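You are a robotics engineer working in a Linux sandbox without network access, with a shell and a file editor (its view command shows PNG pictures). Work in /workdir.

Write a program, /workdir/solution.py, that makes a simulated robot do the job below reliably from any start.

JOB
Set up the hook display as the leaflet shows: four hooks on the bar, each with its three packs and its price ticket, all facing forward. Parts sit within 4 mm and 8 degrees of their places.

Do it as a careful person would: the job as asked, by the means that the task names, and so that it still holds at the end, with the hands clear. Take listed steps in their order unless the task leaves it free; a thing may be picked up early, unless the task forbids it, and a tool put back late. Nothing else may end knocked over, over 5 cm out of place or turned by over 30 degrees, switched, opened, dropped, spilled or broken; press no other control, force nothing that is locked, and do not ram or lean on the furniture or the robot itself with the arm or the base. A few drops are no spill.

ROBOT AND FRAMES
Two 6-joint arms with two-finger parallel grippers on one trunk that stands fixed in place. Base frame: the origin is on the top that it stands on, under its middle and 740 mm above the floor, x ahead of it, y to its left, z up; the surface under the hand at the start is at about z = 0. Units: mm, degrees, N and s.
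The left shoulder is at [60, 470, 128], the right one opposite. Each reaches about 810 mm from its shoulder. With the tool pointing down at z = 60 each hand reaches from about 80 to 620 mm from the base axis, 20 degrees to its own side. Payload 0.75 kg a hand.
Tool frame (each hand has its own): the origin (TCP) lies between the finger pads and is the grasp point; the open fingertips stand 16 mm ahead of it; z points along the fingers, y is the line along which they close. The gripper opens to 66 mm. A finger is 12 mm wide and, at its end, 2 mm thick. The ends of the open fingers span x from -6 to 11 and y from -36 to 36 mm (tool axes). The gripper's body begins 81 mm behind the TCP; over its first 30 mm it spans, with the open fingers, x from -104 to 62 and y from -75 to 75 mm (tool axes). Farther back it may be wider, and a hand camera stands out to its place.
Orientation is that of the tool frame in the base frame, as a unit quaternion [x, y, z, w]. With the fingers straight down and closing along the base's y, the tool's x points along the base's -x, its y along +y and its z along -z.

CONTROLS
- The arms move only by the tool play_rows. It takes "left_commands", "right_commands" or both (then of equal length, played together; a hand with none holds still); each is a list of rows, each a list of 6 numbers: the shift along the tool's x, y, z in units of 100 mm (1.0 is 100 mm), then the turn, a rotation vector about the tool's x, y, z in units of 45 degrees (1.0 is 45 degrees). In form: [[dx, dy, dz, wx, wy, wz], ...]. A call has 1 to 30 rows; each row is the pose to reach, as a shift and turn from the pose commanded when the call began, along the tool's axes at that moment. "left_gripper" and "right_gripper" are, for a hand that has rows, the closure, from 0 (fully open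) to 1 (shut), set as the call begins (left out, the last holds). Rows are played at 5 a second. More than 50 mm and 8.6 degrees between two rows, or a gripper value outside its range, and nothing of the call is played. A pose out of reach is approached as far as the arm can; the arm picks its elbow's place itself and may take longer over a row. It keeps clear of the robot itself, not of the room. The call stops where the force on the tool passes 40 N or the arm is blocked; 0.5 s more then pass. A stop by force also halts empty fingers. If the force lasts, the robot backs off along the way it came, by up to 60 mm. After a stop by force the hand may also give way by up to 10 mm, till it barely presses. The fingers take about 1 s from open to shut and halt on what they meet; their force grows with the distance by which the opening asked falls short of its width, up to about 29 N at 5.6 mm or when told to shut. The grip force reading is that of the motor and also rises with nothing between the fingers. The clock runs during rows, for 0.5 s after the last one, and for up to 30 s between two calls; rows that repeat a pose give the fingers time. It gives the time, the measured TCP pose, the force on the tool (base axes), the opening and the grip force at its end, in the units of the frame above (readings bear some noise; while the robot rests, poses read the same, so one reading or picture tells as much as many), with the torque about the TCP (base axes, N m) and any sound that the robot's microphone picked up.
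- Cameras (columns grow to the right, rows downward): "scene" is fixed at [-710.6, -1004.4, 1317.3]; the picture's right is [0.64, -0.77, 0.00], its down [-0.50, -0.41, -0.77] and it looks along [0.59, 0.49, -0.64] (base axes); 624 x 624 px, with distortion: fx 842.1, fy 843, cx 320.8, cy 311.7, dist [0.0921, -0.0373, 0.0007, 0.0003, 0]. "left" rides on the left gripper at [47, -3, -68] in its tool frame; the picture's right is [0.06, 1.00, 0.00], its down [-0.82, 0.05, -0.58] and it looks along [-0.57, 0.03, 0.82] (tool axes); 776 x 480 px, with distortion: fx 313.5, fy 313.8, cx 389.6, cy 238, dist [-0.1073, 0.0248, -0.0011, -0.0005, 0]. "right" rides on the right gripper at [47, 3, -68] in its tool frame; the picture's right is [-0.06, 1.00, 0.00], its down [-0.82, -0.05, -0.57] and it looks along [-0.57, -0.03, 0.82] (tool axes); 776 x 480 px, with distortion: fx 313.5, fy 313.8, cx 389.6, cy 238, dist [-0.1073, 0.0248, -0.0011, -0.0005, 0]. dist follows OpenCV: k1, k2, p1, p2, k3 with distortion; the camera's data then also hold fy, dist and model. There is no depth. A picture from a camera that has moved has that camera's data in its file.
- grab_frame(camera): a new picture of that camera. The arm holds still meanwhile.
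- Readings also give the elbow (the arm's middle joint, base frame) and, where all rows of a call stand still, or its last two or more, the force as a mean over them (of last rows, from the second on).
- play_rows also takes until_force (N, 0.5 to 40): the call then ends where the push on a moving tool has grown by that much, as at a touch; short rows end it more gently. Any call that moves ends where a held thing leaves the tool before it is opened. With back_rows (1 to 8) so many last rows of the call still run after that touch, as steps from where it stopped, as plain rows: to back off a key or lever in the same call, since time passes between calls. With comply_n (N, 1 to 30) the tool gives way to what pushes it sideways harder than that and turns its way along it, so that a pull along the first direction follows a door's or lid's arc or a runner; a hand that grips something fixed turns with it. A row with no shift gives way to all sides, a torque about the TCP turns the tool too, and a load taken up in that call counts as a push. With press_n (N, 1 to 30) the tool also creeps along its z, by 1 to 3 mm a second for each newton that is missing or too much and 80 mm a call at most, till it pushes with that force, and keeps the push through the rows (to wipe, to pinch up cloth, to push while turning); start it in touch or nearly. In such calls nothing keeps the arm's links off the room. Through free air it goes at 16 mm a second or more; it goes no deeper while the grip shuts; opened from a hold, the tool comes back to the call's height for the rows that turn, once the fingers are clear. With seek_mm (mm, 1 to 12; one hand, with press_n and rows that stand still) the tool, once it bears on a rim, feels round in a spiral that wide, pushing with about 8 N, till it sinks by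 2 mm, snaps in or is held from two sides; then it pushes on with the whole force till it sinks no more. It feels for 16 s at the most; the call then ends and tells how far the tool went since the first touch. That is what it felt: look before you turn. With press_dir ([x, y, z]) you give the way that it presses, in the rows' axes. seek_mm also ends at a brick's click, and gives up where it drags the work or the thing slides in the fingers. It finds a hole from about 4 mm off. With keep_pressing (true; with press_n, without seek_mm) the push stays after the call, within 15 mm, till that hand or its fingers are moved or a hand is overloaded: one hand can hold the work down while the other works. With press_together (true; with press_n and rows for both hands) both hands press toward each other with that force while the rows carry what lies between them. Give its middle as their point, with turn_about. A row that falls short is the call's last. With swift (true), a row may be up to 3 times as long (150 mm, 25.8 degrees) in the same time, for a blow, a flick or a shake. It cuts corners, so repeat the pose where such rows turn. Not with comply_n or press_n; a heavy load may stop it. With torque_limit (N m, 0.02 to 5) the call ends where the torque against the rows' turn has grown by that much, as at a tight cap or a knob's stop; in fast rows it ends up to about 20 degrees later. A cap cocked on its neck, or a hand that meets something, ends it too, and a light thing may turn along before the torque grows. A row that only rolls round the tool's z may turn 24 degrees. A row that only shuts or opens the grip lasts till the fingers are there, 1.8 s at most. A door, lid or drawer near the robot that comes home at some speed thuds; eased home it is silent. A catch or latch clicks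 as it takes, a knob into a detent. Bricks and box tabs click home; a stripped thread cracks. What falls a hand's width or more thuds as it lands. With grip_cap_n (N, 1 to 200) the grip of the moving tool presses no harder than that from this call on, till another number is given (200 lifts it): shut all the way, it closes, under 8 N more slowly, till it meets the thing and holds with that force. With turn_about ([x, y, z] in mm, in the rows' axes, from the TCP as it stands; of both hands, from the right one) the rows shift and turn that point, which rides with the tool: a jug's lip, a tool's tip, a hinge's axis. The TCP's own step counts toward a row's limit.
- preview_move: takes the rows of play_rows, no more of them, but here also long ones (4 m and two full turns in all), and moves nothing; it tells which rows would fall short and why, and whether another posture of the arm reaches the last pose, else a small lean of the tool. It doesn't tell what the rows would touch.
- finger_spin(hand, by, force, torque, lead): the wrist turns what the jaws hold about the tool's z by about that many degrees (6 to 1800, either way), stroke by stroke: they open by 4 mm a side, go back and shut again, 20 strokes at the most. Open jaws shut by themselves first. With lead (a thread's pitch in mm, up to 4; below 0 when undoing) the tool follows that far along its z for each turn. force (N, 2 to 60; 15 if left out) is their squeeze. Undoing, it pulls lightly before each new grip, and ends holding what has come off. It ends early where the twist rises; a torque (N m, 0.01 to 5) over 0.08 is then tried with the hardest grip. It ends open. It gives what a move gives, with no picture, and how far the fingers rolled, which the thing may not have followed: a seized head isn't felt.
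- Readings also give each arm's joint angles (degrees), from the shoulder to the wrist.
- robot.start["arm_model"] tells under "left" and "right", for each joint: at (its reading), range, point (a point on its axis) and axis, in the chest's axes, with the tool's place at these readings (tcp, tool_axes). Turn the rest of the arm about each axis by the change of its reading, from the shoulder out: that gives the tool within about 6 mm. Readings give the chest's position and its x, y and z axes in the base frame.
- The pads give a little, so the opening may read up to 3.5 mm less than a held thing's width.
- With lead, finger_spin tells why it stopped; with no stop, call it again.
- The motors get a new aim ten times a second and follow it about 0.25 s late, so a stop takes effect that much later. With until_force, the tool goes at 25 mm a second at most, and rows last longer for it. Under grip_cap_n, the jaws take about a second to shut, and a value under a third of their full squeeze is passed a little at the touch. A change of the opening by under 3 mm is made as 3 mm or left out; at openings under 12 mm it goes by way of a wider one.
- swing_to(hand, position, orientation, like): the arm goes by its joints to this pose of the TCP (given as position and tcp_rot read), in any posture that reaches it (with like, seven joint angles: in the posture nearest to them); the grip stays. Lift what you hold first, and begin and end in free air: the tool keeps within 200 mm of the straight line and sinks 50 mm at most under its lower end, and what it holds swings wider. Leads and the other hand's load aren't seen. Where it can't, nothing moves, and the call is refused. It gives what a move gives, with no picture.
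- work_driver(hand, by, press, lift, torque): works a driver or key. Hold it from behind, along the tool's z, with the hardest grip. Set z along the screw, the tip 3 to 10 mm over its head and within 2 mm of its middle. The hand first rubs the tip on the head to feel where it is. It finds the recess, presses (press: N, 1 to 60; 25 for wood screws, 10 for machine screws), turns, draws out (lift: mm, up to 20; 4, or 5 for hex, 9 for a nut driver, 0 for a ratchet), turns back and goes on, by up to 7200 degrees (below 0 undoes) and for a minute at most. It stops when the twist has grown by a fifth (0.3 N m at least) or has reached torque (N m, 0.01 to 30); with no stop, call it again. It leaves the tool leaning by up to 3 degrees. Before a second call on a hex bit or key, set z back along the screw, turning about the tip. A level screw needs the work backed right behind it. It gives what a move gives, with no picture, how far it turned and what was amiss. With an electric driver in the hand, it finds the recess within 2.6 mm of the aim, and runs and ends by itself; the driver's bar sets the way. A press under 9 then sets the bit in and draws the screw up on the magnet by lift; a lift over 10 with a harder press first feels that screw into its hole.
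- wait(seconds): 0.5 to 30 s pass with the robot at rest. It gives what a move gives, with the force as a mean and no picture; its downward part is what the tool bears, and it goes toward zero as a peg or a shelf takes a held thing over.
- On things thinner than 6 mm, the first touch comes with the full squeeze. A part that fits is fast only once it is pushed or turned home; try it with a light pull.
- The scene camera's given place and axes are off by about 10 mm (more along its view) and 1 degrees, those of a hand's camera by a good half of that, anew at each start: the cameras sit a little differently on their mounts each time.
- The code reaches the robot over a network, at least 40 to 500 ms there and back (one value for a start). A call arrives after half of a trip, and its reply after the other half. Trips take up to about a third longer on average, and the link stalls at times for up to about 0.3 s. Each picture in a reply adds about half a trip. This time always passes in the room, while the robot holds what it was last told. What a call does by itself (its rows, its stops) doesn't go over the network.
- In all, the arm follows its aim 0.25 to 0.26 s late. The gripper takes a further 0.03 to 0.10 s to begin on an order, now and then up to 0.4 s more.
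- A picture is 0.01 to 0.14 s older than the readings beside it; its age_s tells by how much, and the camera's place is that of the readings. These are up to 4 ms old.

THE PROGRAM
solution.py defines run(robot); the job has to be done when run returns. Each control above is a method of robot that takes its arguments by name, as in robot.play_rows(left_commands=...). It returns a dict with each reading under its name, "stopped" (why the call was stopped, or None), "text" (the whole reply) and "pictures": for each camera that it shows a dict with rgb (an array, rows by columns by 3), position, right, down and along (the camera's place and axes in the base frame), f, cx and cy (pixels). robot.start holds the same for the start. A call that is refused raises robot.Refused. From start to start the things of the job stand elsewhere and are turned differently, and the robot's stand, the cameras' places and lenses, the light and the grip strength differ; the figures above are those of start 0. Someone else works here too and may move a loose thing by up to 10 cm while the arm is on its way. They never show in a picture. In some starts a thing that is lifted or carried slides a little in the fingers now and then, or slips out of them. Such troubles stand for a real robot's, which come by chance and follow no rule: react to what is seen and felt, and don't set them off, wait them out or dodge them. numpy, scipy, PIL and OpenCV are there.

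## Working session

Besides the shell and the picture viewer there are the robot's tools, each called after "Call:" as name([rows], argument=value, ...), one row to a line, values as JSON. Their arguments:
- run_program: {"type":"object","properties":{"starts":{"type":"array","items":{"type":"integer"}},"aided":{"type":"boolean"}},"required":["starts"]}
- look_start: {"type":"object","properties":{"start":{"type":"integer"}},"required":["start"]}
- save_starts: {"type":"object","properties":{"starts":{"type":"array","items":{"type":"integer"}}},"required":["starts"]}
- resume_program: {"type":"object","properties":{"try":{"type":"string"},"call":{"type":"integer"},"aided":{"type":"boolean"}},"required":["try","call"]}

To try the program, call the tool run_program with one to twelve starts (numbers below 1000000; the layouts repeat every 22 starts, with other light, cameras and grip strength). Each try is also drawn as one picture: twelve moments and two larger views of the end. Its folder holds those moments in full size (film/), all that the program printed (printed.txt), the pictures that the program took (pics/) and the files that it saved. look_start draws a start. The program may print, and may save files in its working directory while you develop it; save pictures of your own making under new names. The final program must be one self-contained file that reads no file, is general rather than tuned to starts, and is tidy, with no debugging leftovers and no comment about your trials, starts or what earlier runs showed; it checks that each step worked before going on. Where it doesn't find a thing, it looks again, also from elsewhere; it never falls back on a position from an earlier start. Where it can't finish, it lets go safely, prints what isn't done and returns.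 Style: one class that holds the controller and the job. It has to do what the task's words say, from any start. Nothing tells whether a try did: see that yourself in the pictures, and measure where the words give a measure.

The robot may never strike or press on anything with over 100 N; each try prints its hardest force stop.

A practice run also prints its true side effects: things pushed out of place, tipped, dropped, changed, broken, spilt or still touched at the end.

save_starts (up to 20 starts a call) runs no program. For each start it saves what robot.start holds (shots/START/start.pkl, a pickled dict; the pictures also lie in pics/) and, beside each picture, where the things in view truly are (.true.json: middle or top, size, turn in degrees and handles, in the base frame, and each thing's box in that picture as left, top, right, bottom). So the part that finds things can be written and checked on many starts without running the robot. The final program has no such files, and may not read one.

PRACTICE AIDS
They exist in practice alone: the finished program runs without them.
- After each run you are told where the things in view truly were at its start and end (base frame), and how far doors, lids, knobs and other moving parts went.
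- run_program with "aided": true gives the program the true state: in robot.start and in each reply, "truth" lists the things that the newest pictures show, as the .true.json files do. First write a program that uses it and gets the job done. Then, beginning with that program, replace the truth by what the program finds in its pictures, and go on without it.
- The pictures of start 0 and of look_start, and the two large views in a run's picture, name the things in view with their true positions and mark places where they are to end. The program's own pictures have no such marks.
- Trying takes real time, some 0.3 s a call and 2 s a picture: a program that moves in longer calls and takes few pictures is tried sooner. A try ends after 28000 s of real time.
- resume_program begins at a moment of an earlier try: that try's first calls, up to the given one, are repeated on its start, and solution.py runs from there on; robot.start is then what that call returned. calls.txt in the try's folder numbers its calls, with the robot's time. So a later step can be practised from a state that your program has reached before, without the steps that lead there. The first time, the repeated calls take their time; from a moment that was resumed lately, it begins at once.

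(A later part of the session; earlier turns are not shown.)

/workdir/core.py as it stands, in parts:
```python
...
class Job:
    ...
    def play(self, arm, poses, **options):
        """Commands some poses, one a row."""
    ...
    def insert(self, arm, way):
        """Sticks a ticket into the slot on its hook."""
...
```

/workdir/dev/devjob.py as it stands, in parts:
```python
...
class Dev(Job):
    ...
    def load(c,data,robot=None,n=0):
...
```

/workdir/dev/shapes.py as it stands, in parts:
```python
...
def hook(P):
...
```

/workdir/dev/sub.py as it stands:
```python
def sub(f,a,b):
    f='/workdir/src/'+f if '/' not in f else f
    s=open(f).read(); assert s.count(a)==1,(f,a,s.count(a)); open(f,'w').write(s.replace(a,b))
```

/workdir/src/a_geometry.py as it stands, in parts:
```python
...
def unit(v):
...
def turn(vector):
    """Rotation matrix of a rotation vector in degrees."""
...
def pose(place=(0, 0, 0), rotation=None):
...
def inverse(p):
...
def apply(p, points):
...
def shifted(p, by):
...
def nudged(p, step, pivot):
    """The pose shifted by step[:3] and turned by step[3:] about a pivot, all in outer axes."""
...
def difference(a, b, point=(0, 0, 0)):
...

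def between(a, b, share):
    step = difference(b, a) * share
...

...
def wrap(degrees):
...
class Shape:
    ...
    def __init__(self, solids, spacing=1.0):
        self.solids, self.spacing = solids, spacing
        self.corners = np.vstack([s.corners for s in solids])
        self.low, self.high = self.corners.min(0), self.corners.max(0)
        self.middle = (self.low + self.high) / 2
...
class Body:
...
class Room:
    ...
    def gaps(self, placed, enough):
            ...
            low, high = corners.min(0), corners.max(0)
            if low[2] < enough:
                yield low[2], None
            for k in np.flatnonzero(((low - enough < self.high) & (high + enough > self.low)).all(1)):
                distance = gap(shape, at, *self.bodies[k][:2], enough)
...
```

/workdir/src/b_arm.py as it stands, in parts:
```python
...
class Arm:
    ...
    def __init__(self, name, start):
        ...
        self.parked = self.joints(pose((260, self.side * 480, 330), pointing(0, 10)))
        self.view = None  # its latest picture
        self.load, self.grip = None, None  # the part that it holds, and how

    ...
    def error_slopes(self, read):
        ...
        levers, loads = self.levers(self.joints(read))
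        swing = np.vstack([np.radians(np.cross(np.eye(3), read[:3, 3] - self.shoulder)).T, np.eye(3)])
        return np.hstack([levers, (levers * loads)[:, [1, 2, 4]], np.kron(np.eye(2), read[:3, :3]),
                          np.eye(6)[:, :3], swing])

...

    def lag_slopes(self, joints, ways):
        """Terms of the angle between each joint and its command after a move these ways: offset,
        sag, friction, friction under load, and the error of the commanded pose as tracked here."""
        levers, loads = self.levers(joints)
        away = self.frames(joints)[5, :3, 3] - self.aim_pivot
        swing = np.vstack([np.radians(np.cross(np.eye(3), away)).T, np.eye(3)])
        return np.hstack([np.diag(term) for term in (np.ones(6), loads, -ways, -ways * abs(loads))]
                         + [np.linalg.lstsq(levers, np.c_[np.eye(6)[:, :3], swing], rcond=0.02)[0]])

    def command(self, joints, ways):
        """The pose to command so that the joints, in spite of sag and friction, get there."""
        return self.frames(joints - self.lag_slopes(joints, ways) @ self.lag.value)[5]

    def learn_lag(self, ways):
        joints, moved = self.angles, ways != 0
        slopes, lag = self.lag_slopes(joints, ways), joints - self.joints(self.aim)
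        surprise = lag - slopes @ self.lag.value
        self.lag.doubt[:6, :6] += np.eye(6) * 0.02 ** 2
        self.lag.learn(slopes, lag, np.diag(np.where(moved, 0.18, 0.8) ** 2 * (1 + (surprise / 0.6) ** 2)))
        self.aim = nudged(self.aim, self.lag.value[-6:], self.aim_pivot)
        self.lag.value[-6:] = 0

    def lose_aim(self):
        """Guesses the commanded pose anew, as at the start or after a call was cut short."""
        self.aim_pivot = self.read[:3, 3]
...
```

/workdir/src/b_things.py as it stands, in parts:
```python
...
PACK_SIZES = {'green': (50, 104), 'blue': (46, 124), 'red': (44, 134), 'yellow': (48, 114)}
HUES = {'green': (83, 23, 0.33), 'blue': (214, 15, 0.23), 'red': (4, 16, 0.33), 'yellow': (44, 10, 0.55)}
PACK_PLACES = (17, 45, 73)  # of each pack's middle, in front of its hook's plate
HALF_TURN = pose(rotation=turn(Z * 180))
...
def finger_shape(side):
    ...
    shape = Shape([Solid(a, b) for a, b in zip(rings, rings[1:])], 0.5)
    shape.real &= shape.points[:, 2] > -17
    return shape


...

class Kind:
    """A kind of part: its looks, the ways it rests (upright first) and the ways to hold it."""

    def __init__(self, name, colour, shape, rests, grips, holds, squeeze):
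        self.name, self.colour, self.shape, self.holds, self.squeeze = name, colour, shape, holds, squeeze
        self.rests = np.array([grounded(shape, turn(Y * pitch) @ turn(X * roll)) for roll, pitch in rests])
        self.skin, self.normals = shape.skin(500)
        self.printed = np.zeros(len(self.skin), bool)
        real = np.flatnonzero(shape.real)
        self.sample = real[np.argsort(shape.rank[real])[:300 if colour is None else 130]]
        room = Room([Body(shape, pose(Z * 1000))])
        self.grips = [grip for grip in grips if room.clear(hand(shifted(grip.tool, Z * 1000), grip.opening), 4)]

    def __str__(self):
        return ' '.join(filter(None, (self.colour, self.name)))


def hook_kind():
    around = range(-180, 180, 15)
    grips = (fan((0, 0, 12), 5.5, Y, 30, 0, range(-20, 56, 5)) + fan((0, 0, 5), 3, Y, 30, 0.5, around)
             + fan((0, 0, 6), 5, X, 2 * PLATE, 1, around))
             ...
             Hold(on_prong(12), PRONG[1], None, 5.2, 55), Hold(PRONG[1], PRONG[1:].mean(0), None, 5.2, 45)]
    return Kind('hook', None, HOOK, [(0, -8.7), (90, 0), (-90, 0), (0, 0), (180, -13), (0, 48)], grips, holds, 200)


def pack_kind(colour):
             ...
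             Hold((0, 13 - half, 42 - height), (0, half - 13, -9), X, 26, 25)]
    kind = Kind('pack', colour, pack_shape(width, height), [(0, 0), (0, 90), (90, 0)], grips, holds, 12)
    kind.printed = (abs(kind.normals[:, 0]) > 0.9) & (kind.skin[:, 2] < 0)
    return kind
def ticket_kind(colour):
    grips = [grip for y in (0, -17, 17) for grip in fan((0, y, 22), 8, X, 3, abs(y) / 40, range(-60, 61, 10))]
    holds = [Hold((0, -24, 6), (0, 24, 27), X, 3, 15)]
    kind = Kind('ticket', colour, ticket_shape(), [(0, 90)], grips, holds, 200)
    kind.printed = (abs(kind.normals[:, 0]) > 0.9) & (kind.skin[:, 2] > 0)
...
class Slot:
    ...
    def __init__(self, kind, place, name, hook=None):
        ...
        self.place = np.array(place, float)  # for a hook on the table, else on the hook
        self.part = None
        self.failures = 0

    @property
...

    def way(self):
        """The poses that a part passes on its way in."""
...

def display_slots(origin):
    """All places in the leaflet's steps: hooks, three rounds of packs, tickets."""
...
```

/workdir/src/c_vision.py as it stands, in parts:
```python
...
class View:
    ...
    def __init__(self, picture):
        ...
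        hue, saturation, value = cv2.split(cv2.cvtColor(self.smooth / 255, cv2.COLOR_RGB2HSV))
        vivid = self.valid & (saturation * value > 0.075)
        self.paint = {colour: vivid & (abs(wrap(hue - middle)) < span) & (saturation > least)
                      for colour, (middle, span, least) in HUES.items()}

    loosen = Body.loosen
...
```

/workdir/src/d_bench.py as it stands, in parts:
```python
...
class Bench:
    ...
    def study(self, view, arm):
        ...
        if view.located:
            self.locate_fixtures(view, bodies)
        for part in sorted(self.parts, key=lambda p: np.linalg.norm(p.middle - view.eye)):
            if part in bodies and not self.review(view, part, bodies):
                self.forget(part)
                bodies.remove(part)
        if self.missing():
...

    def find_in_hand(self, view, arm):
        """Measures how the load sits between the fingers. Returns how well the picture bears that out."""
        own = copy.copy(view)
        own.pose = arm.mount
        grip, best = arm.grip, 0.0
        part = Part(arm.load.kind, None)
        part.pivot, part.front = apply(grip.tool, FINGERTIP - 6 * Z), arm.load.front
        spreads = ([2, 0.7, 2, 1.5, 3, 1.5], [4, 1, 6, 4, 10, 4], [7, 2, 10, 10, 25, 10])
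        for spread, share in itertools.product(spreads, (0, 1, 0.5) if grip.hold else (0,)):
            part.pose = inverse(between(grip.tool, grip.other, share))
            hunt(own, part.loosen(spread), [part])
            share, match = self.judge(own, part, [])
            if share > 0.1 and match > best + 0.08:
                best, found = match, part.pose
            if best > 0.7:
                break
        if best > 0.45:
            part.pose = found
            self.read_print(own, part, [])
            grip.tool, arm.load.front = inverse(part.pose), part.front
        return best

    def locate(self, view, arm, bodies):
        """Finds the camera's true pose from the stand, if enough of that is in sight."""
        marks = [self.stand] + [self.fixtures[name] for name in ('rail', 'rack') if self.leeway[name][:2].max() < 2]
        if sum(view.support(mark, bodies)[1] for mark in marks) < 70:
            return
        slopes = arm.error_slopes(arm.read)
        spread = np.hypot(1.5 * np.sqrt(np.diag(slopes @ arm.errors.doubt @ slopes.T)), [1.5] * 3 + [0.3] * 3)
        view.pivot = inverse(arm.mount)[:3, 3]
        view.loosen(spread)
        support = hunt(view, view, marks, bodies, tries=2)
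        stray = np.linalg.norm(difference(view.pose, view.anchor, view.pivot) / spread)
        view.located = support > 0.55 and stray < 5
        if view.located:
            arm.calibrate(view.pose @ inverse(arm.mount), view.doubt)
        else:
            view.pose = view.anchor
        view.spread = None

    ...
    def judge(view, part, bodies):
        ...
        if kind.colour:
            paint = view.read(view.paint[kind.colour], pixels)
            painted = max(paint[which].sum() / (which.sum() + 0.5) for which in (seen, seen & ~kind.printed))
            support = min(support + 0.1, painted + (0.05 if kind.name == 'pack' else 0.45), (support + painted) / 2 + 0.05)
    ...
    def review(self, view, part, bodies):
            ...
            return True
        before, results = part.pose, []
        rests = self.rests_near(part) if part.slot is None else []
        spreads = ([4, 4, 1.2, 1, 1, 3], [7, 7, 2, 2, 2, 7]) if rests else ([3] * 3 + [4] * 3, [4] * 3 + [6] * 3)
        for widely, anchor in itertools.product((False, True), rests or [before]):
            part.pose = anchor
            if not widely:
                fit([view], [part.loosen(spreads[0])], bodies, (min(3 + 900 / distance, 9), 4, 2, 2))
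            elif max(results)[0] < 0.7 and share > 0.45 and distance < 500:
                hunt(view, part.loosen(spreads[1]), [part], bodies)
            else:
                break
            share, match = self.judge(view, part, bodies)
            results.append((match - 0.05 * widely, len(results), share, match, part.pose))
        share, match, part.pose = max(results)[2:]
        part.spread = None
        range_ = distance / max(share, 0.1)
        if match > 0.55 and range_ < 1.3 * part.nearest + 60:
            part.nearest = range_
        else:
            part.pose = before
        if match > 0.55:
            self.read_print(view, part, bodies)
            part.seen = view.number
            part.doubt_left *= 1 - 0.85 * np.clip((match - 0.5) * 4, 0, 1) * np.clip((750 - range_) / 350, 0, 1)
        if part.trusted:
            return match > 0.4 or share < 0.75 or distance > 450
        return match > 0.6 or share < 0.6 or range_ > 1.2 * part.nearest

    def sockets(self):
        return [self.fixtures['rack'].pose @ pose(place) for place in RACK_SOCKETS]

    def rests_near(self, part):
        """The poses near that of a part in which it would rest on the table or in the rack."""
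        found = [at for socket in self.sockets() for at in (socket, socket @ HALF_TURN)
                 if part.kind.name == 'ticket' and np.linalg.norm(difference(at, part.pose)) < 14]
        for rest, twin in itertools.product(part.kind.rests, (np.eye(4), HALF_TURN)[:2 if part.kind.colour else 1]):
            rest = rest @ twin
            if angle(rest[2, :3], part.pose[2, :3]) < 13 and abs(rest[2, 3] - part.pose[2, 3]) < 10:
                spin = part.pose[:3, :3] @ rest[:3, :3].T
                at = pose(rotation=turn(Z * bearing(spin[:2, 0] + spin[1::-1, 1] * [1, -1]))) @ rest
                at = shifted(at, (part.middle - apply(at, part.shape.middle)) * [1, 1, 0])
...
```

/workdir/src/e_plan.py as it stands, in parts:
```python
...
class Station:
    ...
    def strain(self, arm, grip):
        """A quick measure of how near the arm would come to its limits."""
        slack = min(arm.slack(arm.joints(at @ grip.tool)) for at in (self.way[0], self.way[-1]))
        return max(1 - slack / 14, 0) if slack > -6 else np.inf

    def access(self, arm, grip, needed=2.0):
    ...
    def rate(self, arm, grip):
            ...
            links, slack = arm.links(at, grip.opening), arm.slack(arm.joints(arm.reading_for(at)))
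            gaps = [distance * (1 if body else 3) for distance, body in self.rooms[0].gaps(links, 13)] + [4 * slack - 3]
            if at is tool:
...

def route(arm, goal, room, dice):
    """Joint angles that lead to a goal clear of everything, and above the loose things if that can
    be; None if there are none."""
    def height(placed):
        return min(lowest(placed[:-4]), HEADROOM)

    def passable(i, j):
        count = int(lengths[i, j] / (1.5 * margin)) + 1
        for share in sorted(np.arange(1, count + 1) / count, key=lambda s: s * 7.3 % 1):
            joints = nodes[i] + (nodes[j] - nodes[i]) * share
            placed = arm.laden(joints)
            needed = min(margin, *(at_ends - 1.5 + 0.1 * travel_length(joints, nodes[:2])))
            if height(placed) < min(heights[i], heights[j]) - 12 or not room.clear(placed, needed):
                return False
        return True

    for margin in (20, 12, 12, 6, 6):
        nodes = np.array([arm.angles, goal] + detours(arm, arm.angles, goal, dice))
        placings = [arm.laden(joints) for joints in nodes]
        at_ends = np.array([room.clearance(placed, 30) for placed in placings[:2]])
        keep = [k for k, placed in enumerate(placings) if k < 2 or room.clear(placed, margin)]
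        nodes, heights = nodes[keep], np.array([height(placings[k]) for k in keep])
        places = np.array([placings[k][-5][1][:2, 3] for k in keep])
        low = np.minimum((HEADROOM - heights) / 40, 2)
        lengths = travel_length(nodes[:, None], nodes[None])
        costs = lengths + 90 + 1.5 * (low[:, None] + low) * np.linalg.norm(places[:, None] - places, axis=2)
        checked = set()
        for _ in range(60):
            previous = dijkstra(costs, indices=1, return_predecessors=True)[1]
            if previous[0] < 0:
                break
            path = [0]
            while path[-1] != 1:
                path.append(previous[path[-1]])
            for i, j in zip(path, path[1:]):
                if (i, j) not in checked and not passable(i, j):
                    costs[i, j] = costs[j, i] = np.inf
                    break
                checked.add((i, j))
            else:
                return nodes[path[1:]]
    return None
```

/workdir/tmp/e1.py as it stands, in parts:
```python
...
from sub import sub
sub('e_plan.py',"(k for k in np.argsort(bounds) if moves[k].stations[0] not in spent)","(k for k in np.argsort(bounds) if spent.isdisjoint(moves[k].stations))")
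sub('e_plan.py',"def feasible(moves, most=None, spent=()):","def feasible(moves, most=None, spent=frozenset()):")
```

View /workdir/tmp/m.jpg

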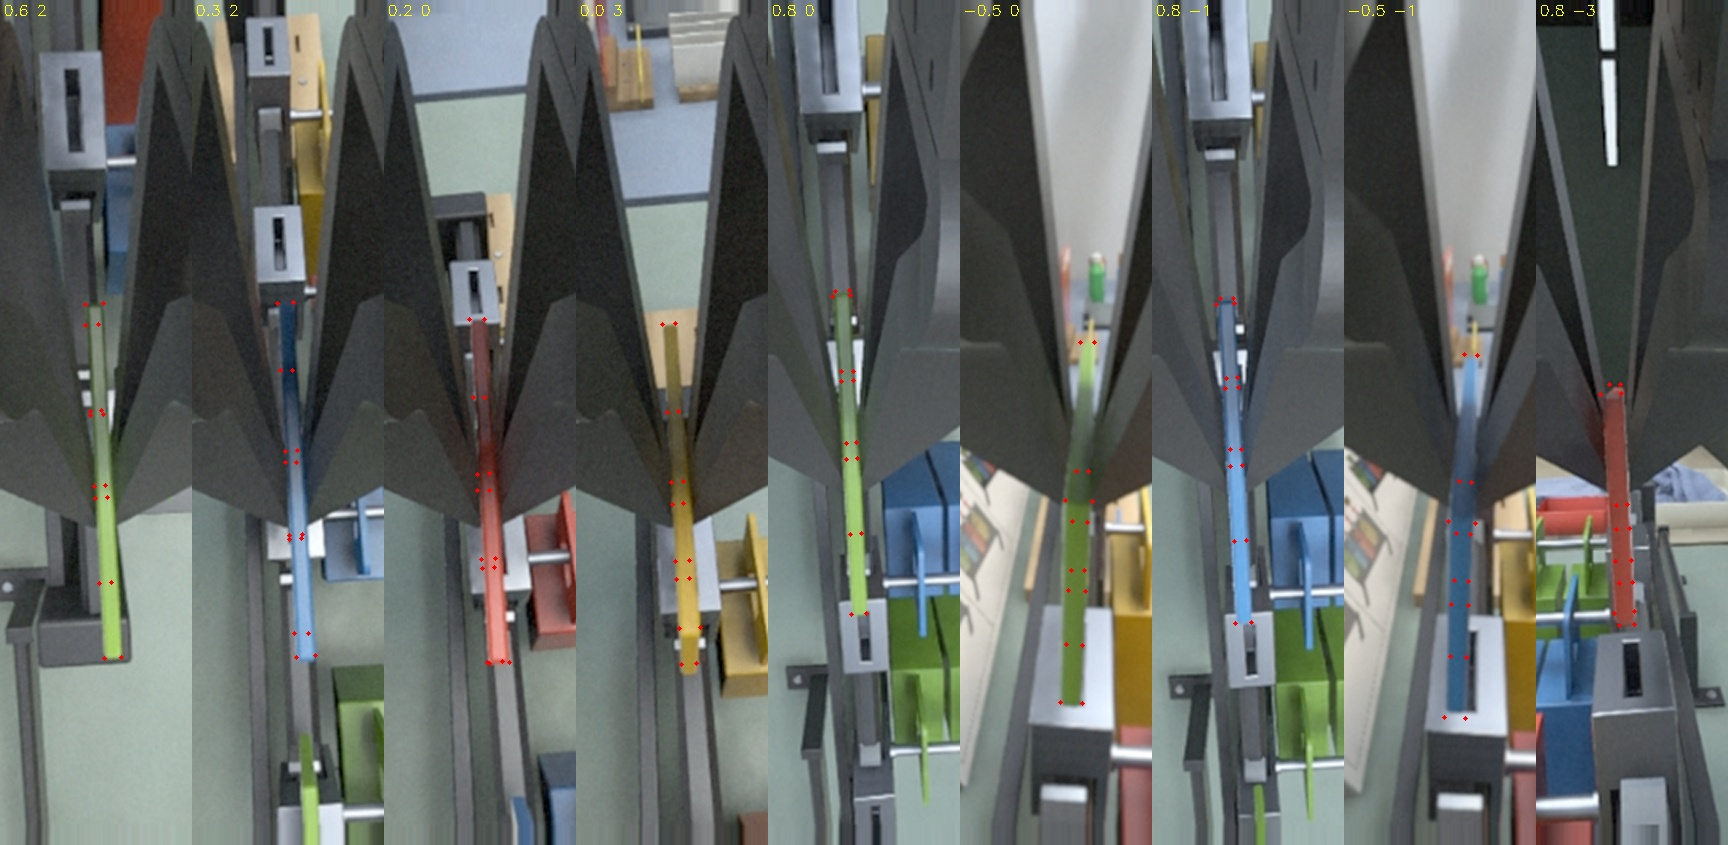

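```bash
cd /workdir && rm -rf src_v2 && cp -r src src_v2 && cat > tmp/e2.py <<'E'
import sys; sys.path.insert(0,'dev')
from sub import sub
import re
def block(f,start,end,new):
    f='/workdir/src/'+f; s=open(f).read(); assert s.count(start)==1,(start,s.count(start)); i=s.index(start); j=s.index(end,i) if end else len(s)
    open(f,'w').write(s[:i]+new+s[j:])
open('dev/sub.py','a').write('''
def block(f,start,end,new):
    f='/workdir/src/'+f if '/' not in f else f
    s=open(f).read(); assert s.count(start)==1,(start,s.count(start)); i=s.index(start); j=s.index(end,i+1) if end else len(s)
    open(f,'w').write(s[:i]+new+s[j:])
''')
# ---- geometry
sub('a_geometry.py',"""        self.solids, self.spacing = solids, spacing
""","""        self.solids, self.spacing = solids, spacing
        self.may_graze = False  # the table
""")
sub('a_geometry.py',"""            if low[2] < enough:
                yield low[2], None
""","""            height = 4 * low[2] + 6 if shape.may_graze else low[2]
            if height < enough:
                yield height, None
""")
sub('a_geometry.py',"""def between(a, b, share):""","""def leverage(away):
    \"\"\"How such a step moves what lies some way from its pivot.\"\"\"
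    return np.block([[np.eye(3), np.radians(np.cross(np.eye(3), away)).T], [np.zeros((3, 3)), np.eye(3)]])


def between(a, b, share):""")
# ---- arm
sub('b_arm.py',"""        swing = np.vstack([np.radians(np.cross(np.eye(3), read[:3, 3] - self.shoulder)).T, np.eye(3)])
        return np.hstack([levers, (levers * loads)[:, [1, 2, 4]], np.kron(np.eye(2), read[:3, :3]),
                          np.eye(6)[:, :3], swing])""","""        return np.hstack([levers, (levers * loads)[:, [1, 2, 4]], np.kron(np.eye(2), read[:3, :3]),
                          leverage(read[:3, 3] - self.shoulder)])""")
block('b_arm.py',"    def lag_slopes","    def lose_aim",'''    def lag_slopes(self, joints, ways):
        """Terms of the angle between each joint and its command after a move these ways: offset,
        sag, friction, and friction under load."""
        loads = self.levers(joints)[1]
        return np.hstack([np.diag(term) for term in (np.ones(6), loads, -ways, -ways * abs(loads))])

    def command(self, joints, ways):
        """The pose to command so that the joints, in spite of sag and friction, get there."""
        return self.frames(joints - self.lag_slopes(joints, ways) @ self.lag.value[:-6])[5]

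    def learn_lag(self, ways):
        """Learns those terms from where a move ended, and the error of the commanded pose as tracked here."""
        joints = self.angles
        levers, surprise = self.levers(joints)[0], difference(self.command(joints, ways), self.aim)
        slopes = np.hstack([levers @ self.lag_slopes(joints, ways), leverage(self.read[:3, 3] - self.aim_pivot)])
        rounding = np.diag([0.3] * 3 + [0.06] * 3) ** 2
        stray = levers.T @ np.linalg.solve(levers @ levers.T + 20 * rounding, surprise)
        noise = np.where(ways != 0, 0.18, 0.8) ** 2 * (1 + (stray / 0.5) ** 2)
        self.lag.doubt[:6, :6] += np.eye(6) * 0.02 ** 2
        self.lag.learn(slopes, slopes @ self.lag.value + surprise, levers * noise @ levers.T + rounding)
        self.aim = nudged(self.aim, self.lag.value[-6:], self.aim_pivot)
        self.lag.value[-6:] = 0

''')
sub('b_arm.py',"""        self.view = None  # its latest picture
""","""        self.away = False  # from that parking place
        self.view = None  # its latest picture
""")
# ---- things
sub('b_things.py',"""HUES = {'green': (83, 23, 0.33), 'blue': (214, 15, 0.23), 'red': (4, 16, 0.33), 'yellow': (44, 10, 0.55)}
""","""HUES = {  # middle and span of the hue; least saturation where it is vivid, and where it has a sheen
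    'green': (83, 23, 0.33, 0.24), 'blue': (214, 15, 0.23, 0.19),
    'red': (4, 16, 0.33, 0.24), 'yellow': (44, 10, 0.55, 0.3)}
""")
sub('b_things.py',"""    shape.real &= shape.points[:, 2] > -17
""","""    shape.real &= shape.points[:, 2] > -17
    shape.may_graze = True
""")
block('b_things.py',"class Kind:","def hook_kind",'''class Kind:
    """A kind of part: its looks, the ways it rests (upright first) and the ways to hold it, the point
    of it that matters in fitting it, and the play (mm and degrees) that it has once it is fitted."""

    def __init__(self, name, colour, shape, rests, grips, holds, *, squeeze, point, play):
        self.name, self.colour, self.shape, self.holds = name, colour, shape, holds
        self.squeeze, self.point, self.play = squeeze, np.array(point, float), np.array(play)
        self.rests = np.array([grounded(shape, turn(Y * pitch) @ turn(X * roll)) for roll, pitch in rests])
        self.skin, self.normals = shape.skin(500)
        self.printed = np.zeros(len(self.skin), bool)
        real = np.flatnonzero(shape.real)
        self.sample = real[np.argsort(shape.rank[real])[:300 if colour is None else 130]]
        room = Room([Body(shape, pose(Z * 1000))])
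        self.grips = [grip for grip in grips if room.clear(hand(shifted(grip.tool, Z * 1000), grip.opening), 4)]

    def __str__(self):
        return ' '.join(filter(None, (self.colour, self.name)))


''')
sub('b_things.py',"""(180, -13), (0, 48)], grips, holds, 200)""","""(180, -13), (0, 48)], grips, holds,
                squeeze=200, point=(0, 0, -12), play=(0.5, 2, 0.2, 0.3, 0.8, 1))""")
sub('b_things.py',"""[(0, 0), (0, 90), (90, 0)], grips, holds, 12)""","""[(0, 0), (0, 90), (90, 0)], grips, holds,
                squeeze=12, point=Z * HANG, play=(3, 2, 0.6, 2, 0.6, 2))""")
sub('b_things.py',"""    holds = [Hold((0, -24, 6), (0, 24, 27), X, 3, 15)]
    kind = Kind('ticket', colour, ticket_shape(), [(0, 90)], grips, holds, 200)""","""    for y, side, a in itertools.product((-22, 22), (1, -1), range(-60, 61, 15)):
        depth = (1.3 - 5 * abs(math.sin(math.radians(a)))) / math.cos(math.radians(a))
        grips += fan((0, y, 16.5), depth, Z, 33, 3 + abs(a) / 40, [a], X * side)
    holds = [Hold((0, -24, 6), (0, 24, 27), X, 3, 15)]
    kind = Kind('ticket', colour, ticket_shape(), [(0, 90)], grips, holds,
                squeeze=7, point=(0, 0, -13), play=(0.6, 1.5, 0.4, 0.6, 2, 2))""")
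block('b_things.py',"    def way(self):","def display_slots",'''    def rest(self):
        """The pose in which its part comes to rest, on its hook as that now hangs."""
        if self.hook is None:
            return pose(self.place + (-0.4, 0, 0), turn(Y * -1.9))
        at = (self.hook.part.pose if self.hook.part else self.hook.rest()) @ pose(self.place)
        return pose(np.r_[self.nominal[0, 3], at[1:3, 3]]) if self.kind.name == 'pack' else at

    def way(self):
        """The poses that a part passes on its way in."""
        if self.hook is None:
            return [pose(self.place + step) for step in ((-24, 0, 25), (-0.5, 0, 22), (0, 0, 0))]
        if self.kind.name == 'ticket':
            return [self.rest() @ pose(Z * rise) for rise in (30, 18, 0)]
        tip, bend = apply(self.hook.part.pose if self.hook.part else self.hook.rest(), [PRONG[2], PRONG[1]])
        end = self.rest()[:3, 3]
        return [pose(point) for point in (tip - (20, 0, 13), tip - Z * 13, bend - Z * 14, end + Z * 6, end + Z * 2)]

    def error(self):
        """Shift and turn of its part from where it belongs."""
        return difference(self.part.pose, self.nominal, self.kind.shape.middle)


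''')
sub('b_things.py',"""        self.part = None
        self.failures = 0
""","""        self.part = None
        self.failures, self.adjustments = 0, 0
""")
# ---- vision
sub('c_vision.py',"""        vivid = self.valid & (saturation * value > 0.075)
        self.paint = {colour: vivid & (abs(wrap(hue - middle)) < span) & (saturation > least)
                      for colour, (middle, span, least) in HUES.items()}
""","""        coloured = self.valid & (saturation * value > 0.075)
        self.tint = {colour: coloured & (abs(wrap(hue - middle)) < span) & (saturation > least)
                     for colour, (middle, span, _, least) in HUES.items()}
        self.paint = {colour: tint & (saturation > HUES[colour][2]) for colour, tint in self.tint.items()}
""")
# ---- bench
sub('d_bench.py',"""            paint = view.read(view.paint[kind.colour], pixels)
            painted = max(""","""            paint = view.read((view.tint if kind.name == 'pack' else view.paint)[kind.colour], pixels)
            painted = max(""")
block('d_bench.py',"    def find_in_hand","    def locate(",'''    def find_in_hand(self, view, arm):
        """Measures how the load sits between the fingers. Returns how well the picture bears that out.
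        A ticket that is held by its faces shows only its edge, and so only how its plane lies."""
        own = copy.copy(view)
        own.pose = arm.mount
        grip, best = arm.grip, 0.0
        part = Part(arm.load.kind, None)
        part.pivot, part.front = apply(grip.tool, FINGERTIP - 6 * Z), arm.load.front
        spreads = ([2, 0.7, 2, 1.5, 3, 1.5], [4, 1, 6, 3, 10, 3], [7, 2, 10, 10, 25, 10])
        if part.kind.name == 'ticket' and grip.width < 6:
            spreads = ([0.01, 0.5, 0.01, 1, 0.01, 1],)
        for level, spread in enumerate(spreads):
            for share in (0, 1, 0.5) if grip.hold else (0,):
                if level < 2 or best < 0.7:
                    part.pose = inverse(between(grip.tool, grip.other, share))
                    hunt(own, part.loosen(spread), [part])
                    share, match = self.judge(own, part, [])
                    if share > 0.1 and match > best + 0.04 * max(level, 1):
                        best, found = match, part.pose
        if best > 0.45:
            part.pose = found
            self.read_print(own, part, [])
            grip.tool, arm.load.front = inverse(part.pose), part.front
        return best

    def watch(self, view, arm):
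        """Measures an arm's load in a picture that the other hand took."""
        part, bodies = arm.load, self.things() + arm.bodies()[1:]
        before, across = part.pose, abs(arm.tool[:3, 1])
        for size in (1.5, 7):
            if self.judge(view, part, bodies)[0] > 0.3:
                hunt(view, part.loosen(np.r_[size * np.sqrt(1 - across ** 2) + 0.5, 1.5 * size * across + 1]), [part], bodies)
                part.spread = None
                if self.judge(view, part, bodies)[1] > 0.7 - size / 60:
                    arm.grip.tool, part.seen = inverse(part.pose) @ arm.tool, view.number
                    return
                part.pose = before

''')
sub('d_bench.py',"""            self.locate_fixtures(view, bodies)
        for part in""","""            self.locate_fixtures(view, bodies)
        for other in self.arms:
            if other is not arm and other.load:
                self.watch(view, other)
        for part in""")
block('d_bench.py',"        before, results = part.pose, []\n","    def sockets",'''        before, results = part.pose, []
        if part.slot:
            rest = part.slot.rest() @ (HALF_TURN if before[0, 0] < 0 else np.eye(4))
            anchors = [(shifted(rest, (before - rest)[:3, 3] * (part.kind.play[:3] > 1.5)), part.kind.play)]
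        else:
            anchors = [(rest, np.array([4, 4, 1.2, 1, 1, 3.5])) for rest in self.rests_near(part)]
        if not anchors or part.slot:
            anchors.append((before, np.array([3, 3, 3, 4, 4, 4])))
        for widely, (anchor, spread) in itertools.product((False, True), anchors):
            if results and max(results)[0] > (0.6 if part.slot else 0.7 if widely else 1):
                break
            part.pose = anchor
            if not widely:
                fit([view], [part.loosen(spread)], bodies, (min(3 + 900 / distance, 9), 4, 2, 2))
            elif share > 0.45 and distance < 500:
                hunt(view, part.loosen(1.7 * spread), [part], bodies)
            else:
                break
            share, match = self.judge(view, part, bodies)
            results.append((match - 0.05 * widely - 0.06 * (anchor is before), len(results), share, match, part.pose))
        share, match, part.pose = max(results)[2:]
        part.spread = None
        range_ = distance / max(share, 0.1)
        if match > 0.55 and range_ < 1.3 * part.nearest + 60:
            part.nearest = range_
        else:
            part.pose = before
        if match > 0.55:
            if part.slot is None or not part.placed:
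                self.read_print(view, part, bodies)
            part.seen = view.number
            part.doubt_left *= 1 - 0.85 * np.clip((match - 0.5) * 4, 0, 1) * np.clip((750 - range_) / 350, 0, 1)
        if not part.trusted and part.slot is None:
            return match > 0.6 or share < 0.6 or range_ > 1.2 * part.nearest
        if match > 0.4 or share < 0.75 or distance > 450:
            return True
        if part.slot and part.trusted:
            part.doubt_left, part.looks = 0.5, 0
            return True
        return False

''')
# ---- plan
sub('e_plan.py',"""        slack = min(arm.slack(arm.joints(at @ grip.tool)) for at in (self.way[0], self.way[-1]))
        return max(1 - slack / 14, 0) if slack > -6 else np.inf
""","""        ends = [arm.joints(at @ grip.tool) for at in (self.way[0], self.way[-1])]
        slack, elbow = min(map(arm.slack, ends)), min(joints[2] for joints in ends)
        return max(1 - slack / 14, 0) + max(2 - elbow / 18, 0) ** 2 if slack > -6 else np.inf
""")
sub('e_plan.py',"""            gaps = [distance * (1 if body else 3) for distance, body in self.rooms[0].gaps(links, 13)] + [4 * slack - 3]""",
"""            gaps = [distance for distance, _ in self.rooms[0].gaps(links, 13)] + [4 * slack - 3]""")
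block('e_plan.py',"def route(",None,'''def height(placed):
    """How high the hand and its load are, up to where nothing is in their way."""
    return min(lowest(placed[:-4]), HEADROOM)


def escape(arm, joints, room, dice, margin, climb):
    """Joint angles that lead in small steps out of a tight place, always toward more room."""
    def cramp(tool):
        joints = arm.joints(tool)
        slack, placed = arm.slack(joints), arm.laden(joints)
        if slack < min(arm.slack(path[0]), 0) or abs(joints - path[-1]).max() > 15:
            return np.inf
        return sum((24 - distance) ** 4 for distance, _ in room.gaps(placed, 24)) / 2000 - climb * height(placed)

    path, step = [joints], np.r_[Z, 0, 0, 0]
    for _ in range(24):
        tool, placed = arm.frames(path[-1])[5], arm.laden(path[-1])
        if room.clear(placed, margin) and (climb < 0.2 or height(placed) == HEADROOM):
            break
        for scatter in (0.8, 0.4, 0.2):
            steps = unit(np.vstack([step, step + dice.normal(size=(12, 6)) * scatter]))
            tools = [nudged(tool, step * [14, 14, 14, 3, 3, 3], tool[:3, 3]) for step in steps]
            best = np.argmin(cramps := [cramp(at) for at in tools])
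            step = steps[best]
        if cramps[best] < cramp(tool):
            path.append(arm.joints(tools[best]))
    return path


def connect(arm, start, goal, room, dice, margin):
    """Joint angles that lead to a goal clear of everything, and above the loose things if that can
    be; None if none are found."""
    def passable(i, j):
        count = int(lengths[i, j] / (1.5 * margin)) + 1
        for share in sorted(np.arange(1, count + 1) / count, key=lambda s: s * 7.3 % 1):
            joints = nodes[i] + (nodes[j] - nodes[i]) * share
            placed = arm.laden(joints)
            needed = min(margin, *(at_ends - 1.5 + 0.1 * travel_length(joints, nodes[:2])))
            if height(placed) < min(heights[i], heights[j]) - 12 or not room.clear(placed, needed):
                return False
        return True

    nodes = np.array([start, goal] + detours(arm, start, goal, dice))
    placings = [arm.laden(joints) for joints in nodes]
    at_ends = np.array([room.clearance(placed, 30) for placed in placings[:2]])
    keep = [k for k, placed in enumerate(placings) if k < 2 or room.clear(placed, margin)]
    nodes, heights = nodes[keep], np.array([height(placings[k]) for k in keep])
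    places = np.array([placings[k][-5][1][:2, 3] for k in keep])
    low = np.minimum((HEADROOM - heights) / 40, 2)
    lengths = travel_length(nodes[:, None], nodes[None])
    costs = lengths + 90 + 1.5 * (low[:, None] + low) * np.linalg.norm(places[:, None] - places, axis=2)
    checked = set()
    for _ in range(60):
        previous = dijkstra(costs, indices=1, return_predecessors=True)[1]
        if previous[0] < 0:
            break
        path = [0]
        while path[-1] != 1:
            path.append(previous[path[-1]])
        for i, j in zip(path, path[1:]):
            if (i, j) not in checked and not passable(i, j):
                costs[i, j] = costs[j, i] = np.inf
                break
            checked.add((i, j))
        else:
            return list(nodes[path[1:]])
    return None


def route(arm, start, goal, room, dice):
    """The same, begun and ended in small steps where there is little room."""
    for margin, climb in ((20, 0.05), (12, 0.1), (20, 0.3), (12, 0.3), (6, 0.3)):
        out, back = (escape(arm, end, room, dice, 9 + 30 * climb, climb) for end in (start, goal))
        middle = connect(arm, out[-1], back[-1], room, dice, margin)
        if middle is not None:
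            return out[1:] + middle + back[-2::-1]
    return None
''')
E
python tmp/e2.py
```

```text
(no output)
```

```bash
cd /workdir && ls && wc -l src/*.py && cat src/a_geometry.py
```

```text
__pycache__
core.py
crop.py
dev
old
pics
runs
shots
solution.py
src
src_v1
src_v2
start0
tmp
   276 src/a_geometry.py
   177 src/b_arm.py
   318 src/b_things.py
   375 src/c_vision.py
   372 src/d_bench.py
   217 src/e_plan.py
   604 src/f_job.py
  2339 total
"""Sets up the hook display: four hooks on the bar, three packs on each, and the price tickets.

Units are mm, degrees and N. A pose is a 4 x 4 matrix. The frame of every part is the one it has
on the finished display: x away from the robot, y to the left, z up.
"""
import collections
import copy
import functools
import itertools
import math

import cv2
import numpy as np
from scipy.sparse.csgraph import dijkstra
from scipy.spatial.transform import Rotation

X, Y, Z = np.eye(3)
JOINT_AXES = np.array([Z, Y, Y, Z, Y, Z])


# ---------------------------------------------------------------------------------------- poses

def unit(v):
    return v / (np.linalg.norm(v, axis=-1, keepdims=True) + 1e-12)


def turn(vector):
    """Rotation matrix of a rotation vector in degrees."""
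    return cv2.Rodrigues(np.radians(np.asarray(vector, float)))[0]


def turn_of(matrix):
    """Rotation vector of a rotation matrix, in degrees."""
    return Rotation.from_matrix(matrix[:3, :3]).as_rotvec(degrees=True)


def pose(place=(0, 0, 0), rotation=None):
    out = np.eye(4)
    out[:3, 3] = place
    if rotation is not None:
        out[:3, :3] = rotation
    return out


def inverse(p):
    return pose(-p[:3, :3].T @ p[:3, 3], p[:3, :3].T)


def apply(p, points):
    return np.asarray(points, float) @ p[:3, :3].T + p[:3, 3]


def shifted(p, by):
    return pose(p[:3, 3] + by, p[:3, :3])


def nudged(p, step, pivot):
    """The pose shifted by step[:3] and turned by step[3:] about a pivot, all in outer axes."""
    rotation = turn(step[3:])
    return pose(rotation @ (p[:3, 3] - pivot) + pivot + step[:3], rotation @ p[:3, :3])


def difference(a, b, point=(0, 0, 0)):
    """Shift of a point that rides on the pose, and turn, that lead from b to a."""
    return np.r_[apply(a, point) - apply(b, point), turn_of(a[:3, :3] @ b[:3, :3].T)]


def leverage(away):
    """How such a step moves what lies some way from its pivot."""
    return np.block([[np.eye(3), np.radians(np.cross(np.eye(3), away)).T], [np.zeros((3, 3)), np.eye(3)]])


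def between(a, b, share):
    step = difference(b, a) * share
    return nudged(a, step, a[:3, 3])


def stepped(poses, spacing):
    """Poses along the straight lines through some poses, no farther apart than the spacing."""
    out = [poses[0]]
    for a, b in zip(poses, poses[1:]):
        count = int(np.linalg.norm(difference(b, a) * [1, 1, 1, 3, 3, 3]) / spacing) + 1
        out += [between(a, b, (k + 1) / count) for k in range(count)]
    return out


def angle(u, v):
    return np.degrees(np.arccos(np.clip(np.dot(unit(u), unit(v)), -1, 1)))


def wrap(degrees):
    return (degrees + 180) % 360 - 180


def bearing(v):
    return np.degrees(np.arctan2(v[1], v[0]))


def pointing(heading, tilt=0.0):
    """Tool axes with the camera looking toward a heading and the fingers leaning that way."""
    return turn(Z * heading) @ turn(Y * -tilt) @ np.diag([-1.0, 1.0, -1.0])


# --------------------------------------------------------------------------------------- shapes

class Solid:
    """A convex solid between two polygons whose corners match."""

    def __init__(self, lower, upper, rounded=False):
        lower, upper = np.array(lower, float), np.array(upper, float)
        n = len(lower)
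        self.corners = np.vstack([lower, upper])
        self.faces = [lower, upper] + [self.corners[[i, (i + 1) % n, (i + 1) % n + n, i + n]]
                                       for i in range(n)]
        planes = []
        for face in self.faces:
            normal = unit(np.cross(face, np.roll(face, -1, 0)).sum(0))
            normal *= np.sign(normal @ (face.mean(0) - self.corners.mean(0)))
            planes.append(np.r_[normal, -(face @ normal).max()])
        self.planes = np.array(planes)
        self.edges = []
        for i in range(n):
            j = (i + 1) % n
            self.edges += [(i, j, 0, 2 + i, False), (i + n, j + n, 1, 2 + i, False),
                           (j, j + n, 2 + i, 2 + j, rounded)]


def prism(outline, axis, low, high):
    """A polygon, given in the two other axes, drawn out along one axis."""
    outline = np.array(outline, float)
    return Solid(np.insert(outline, axis, low, 1), np.insert(outline, axis, high, 1))


def block(x, y, z):
    return prism([(x[0], y[0]), (x[1], y[0]), (x[1], y[1]), (x[0], y[1])], 2, *z)


def rod(start, end, radius):
    start, end = np.array(start, float), np.array(end, float)
    along = unit(end - start)
    across = unit(np.cross(along, Y if abs(along[1]) < 0.9 else X))
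    angles = (np.arange(12) + 0.5) * np.pi / 6
    ring = radius * (np.outer(np.cos(angles), across)
                     + np.outer(np.sin(angles), np.cross(along, across)))
    return Solid(start + ring, end + ring, rounded=True)


class Shape:
    """A union of solids, with points sampled along the edges that a camera can see."""

    def __init__(self, solids, spacing=1.0):
        self.solids, self.spacing = solids, spacing
        self.may_graze = False  # the table
        self.corners = np.vstack([s.corners for s in solids])
        self.low, self.high = self.corners.min(0), self.corners.max(0)
        self.middle = (self.low + self.high) / 2
        self.radius = np.linalg.norm(self.high - self.middle)
        most = max(len(s.planes) for s in solids)
        self.planes = np.array([np.vstack([s.planes] + [s.planes[:1]] * (most - len(s.planes)))
                                for s in solids], np.float32)
        rows = []
        for solid in solids:
            for i, j, one, other, rounded in solid.edges:
                a, b = solid.corners[i], solid.corners[j]
                n = int(np.linalg.norm(b - a) / spacing + 0.63)
                if n:
                    fixed = np.r_[unit(b - a), solid.planes[one, :3], solid.planes[other, :3], rounded]
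                    rows.append(np.c_[a + np.outer((np.arange(n) + 0.5) / n, b - a),
                                      np.tile(fixed, (n, 1))])
        rows = np.vstack(rows)
        self.points, self.along = rows[:, :3], rows[:, 3:6]
        self.sides, self.rounded = rows[:, 6:12].reshape(-1, 2, 3), rows[:, 12] > 0
        self.rank = np.arange(len(rows)) * 0.6180339887 % 1
        filled = np.zeros(len(rows))
        across = np.cross(self.along, self.sides[:, 0])
        for a in (np.arange(24) + 0.5) * np.pi / 12:
            filled += self.distance(self.points + 0.1 * (np.cos(a) * self.sides[:, 0]
                                                         + np.sin(a) * across)) < 0
        self.real = np.where(self.rounded, filled < 13, (filled != 12) & (filled < 24))
        self.probes = np.vstack([self.corners, self.points[self.real & (self.rank * 4 < spacing)]])

    def skin(self, count):
        """About so many points spread over the surface, and their normals."""
        triangles = [(face[0], a - face[0], b - face[0], plane[:3]) for solid in self.solids
                     for face, plane in zip(solid.faces, solid.planes) for a, b in zip(face[1:], face[2:])]
        corner, u, v, normals = np.array(triangles).transpose(1, 0, 2)
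        areas = np.cumsum(np.linalg.norm(np.cross(u, v), axis=1))
        k = np.searchsorted(areas, (np.arange(count) + 0.5) / count * areas[-1])
        shares = np.outer(np.arange(count), [0.7548777, 0.5698403]) % 1
        shares = np.where(shares.sum(1, keepdims=True) > 1, 1 - shares, shares)
        points = corner[k] + u[k] * shares[:, :1] + v[k] * shares[:, 1:]
        outside = self.distance(points + 0.2 * normals[k]) > 0
        return points[outside], normals[k][outside]

    def distance(self, points):
        """A lower bound of the distance from the shape; below zero inside it."""
        points = np.asarray(points, np.float32)
        return (self.planes[:, :, :3] @ points.T + self.planes[:, :, 3:]).max(1).min(0)

    def hides(self, eye, points, margin):
        """Which points lie behind the shape, grown by a margin, as seen from the eye."""
        start = (self.planes[:, :, :3] @ eye.astype(np.float32) + self.planes[:, :, 3] - margin)[:, :, None]
        rate = self.planes[:, :, :3] @ (points - eye).astype(np.float32).T
        with np.errstate(divide='ignore', invalid='ignore'):
            at = -start / rate
        enter = np.where(rate < 0, at, 0).max(1)
        leave = np.where(rate >= 0, at, 1).min(1)
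        return (np.maximum(enter, 0) < np.minimum(leave, 1)).any(0)


def gap(a, at_a, b, at_b, enough):
    """A lower bound of the distance between two placed shapes, or enough if it is more."""
    relative = inverse(at_b) @ at_a
    for probes, shape in ((apply(relative, a.probes), b), (apply(inverse(relative), b.probes), a)):
        reach = max(enough, 0)
        near = ((probes > shape.low - reach) & (probes < shape.high + reach)).all(1)
        if near.any():
            enough = min(enough, float(shape.distance(probes[near]).min()))
    return enough


def grounded(shape, rotation):
    """The pose of a shape, so turned, that touches the table."""
    return pose(Z * -(shape.corners @ rotation[2]).min(), rotation)


def lowest(placed):
    """The height of the lowest corner of some (shape, pose) pairs."""
    return min((shape.corners @ at[2, :3]).min() + at[2, 3] for shape, at in placed)


class Body:
    """A shape at a pose. With a spread (mm and degrees, base axes) a fit may move it."""

    def __init__(self, shape, at):
        self.shape, self.pose = shape, at
        self.pivot = shape.middle
        self.anchor, self.spread = at, None

    @property
    def middle(self):
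        return apply(self.pose, self.shape.middle)

    def loosen(self, spread, anchor=None):
        self.anchor = self.pose if anchor is None else anchor
        self.spread = np.array(spread, float)
        return self


class Room:
    """The table and some bodies on it, as things to keep clear of."""

    def __init__(self, bodies):
        self.bodies = [(body.shape, body.pose, body) for body in bodies]
        corners = [apply(body.pose, body.shape.corners) for body in bodies]
        self.low = np.reshape([c.min(0) for c in corners], (-1, 3))
        self.high = np.reshape([c.max(0) for c in corners], (-1, 3))

    def gaps(self, placed, enough):
        """Yields (distance, body) for all that is nearer than enough; None stands for the table."""
        for shape, at in placed:
            corners = apply(at, shape.corners)
            low, high = corners.min(0), corners.max(0)
            height = 4 * low[2] + 6 if shape.may_graze else low[2]
            if height < enough:
                yield height, None
            for k in np.flatnonzero(((low - enough < self.high) & (high + enough > self.low)).all(1)):
                distance = gap(shape, at, *self.bodies[k][:2], enough)
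                if distance < enough:
                    yield distance, self.bodies[k][2]

    def clearance(self, placed, enough):
        return min((distance for distance, _ in self.gaps(placed, enough)), default=enough)

    def clear(self, placed, needed):
        return next(self.gaps(placed, needed), None) is None
```

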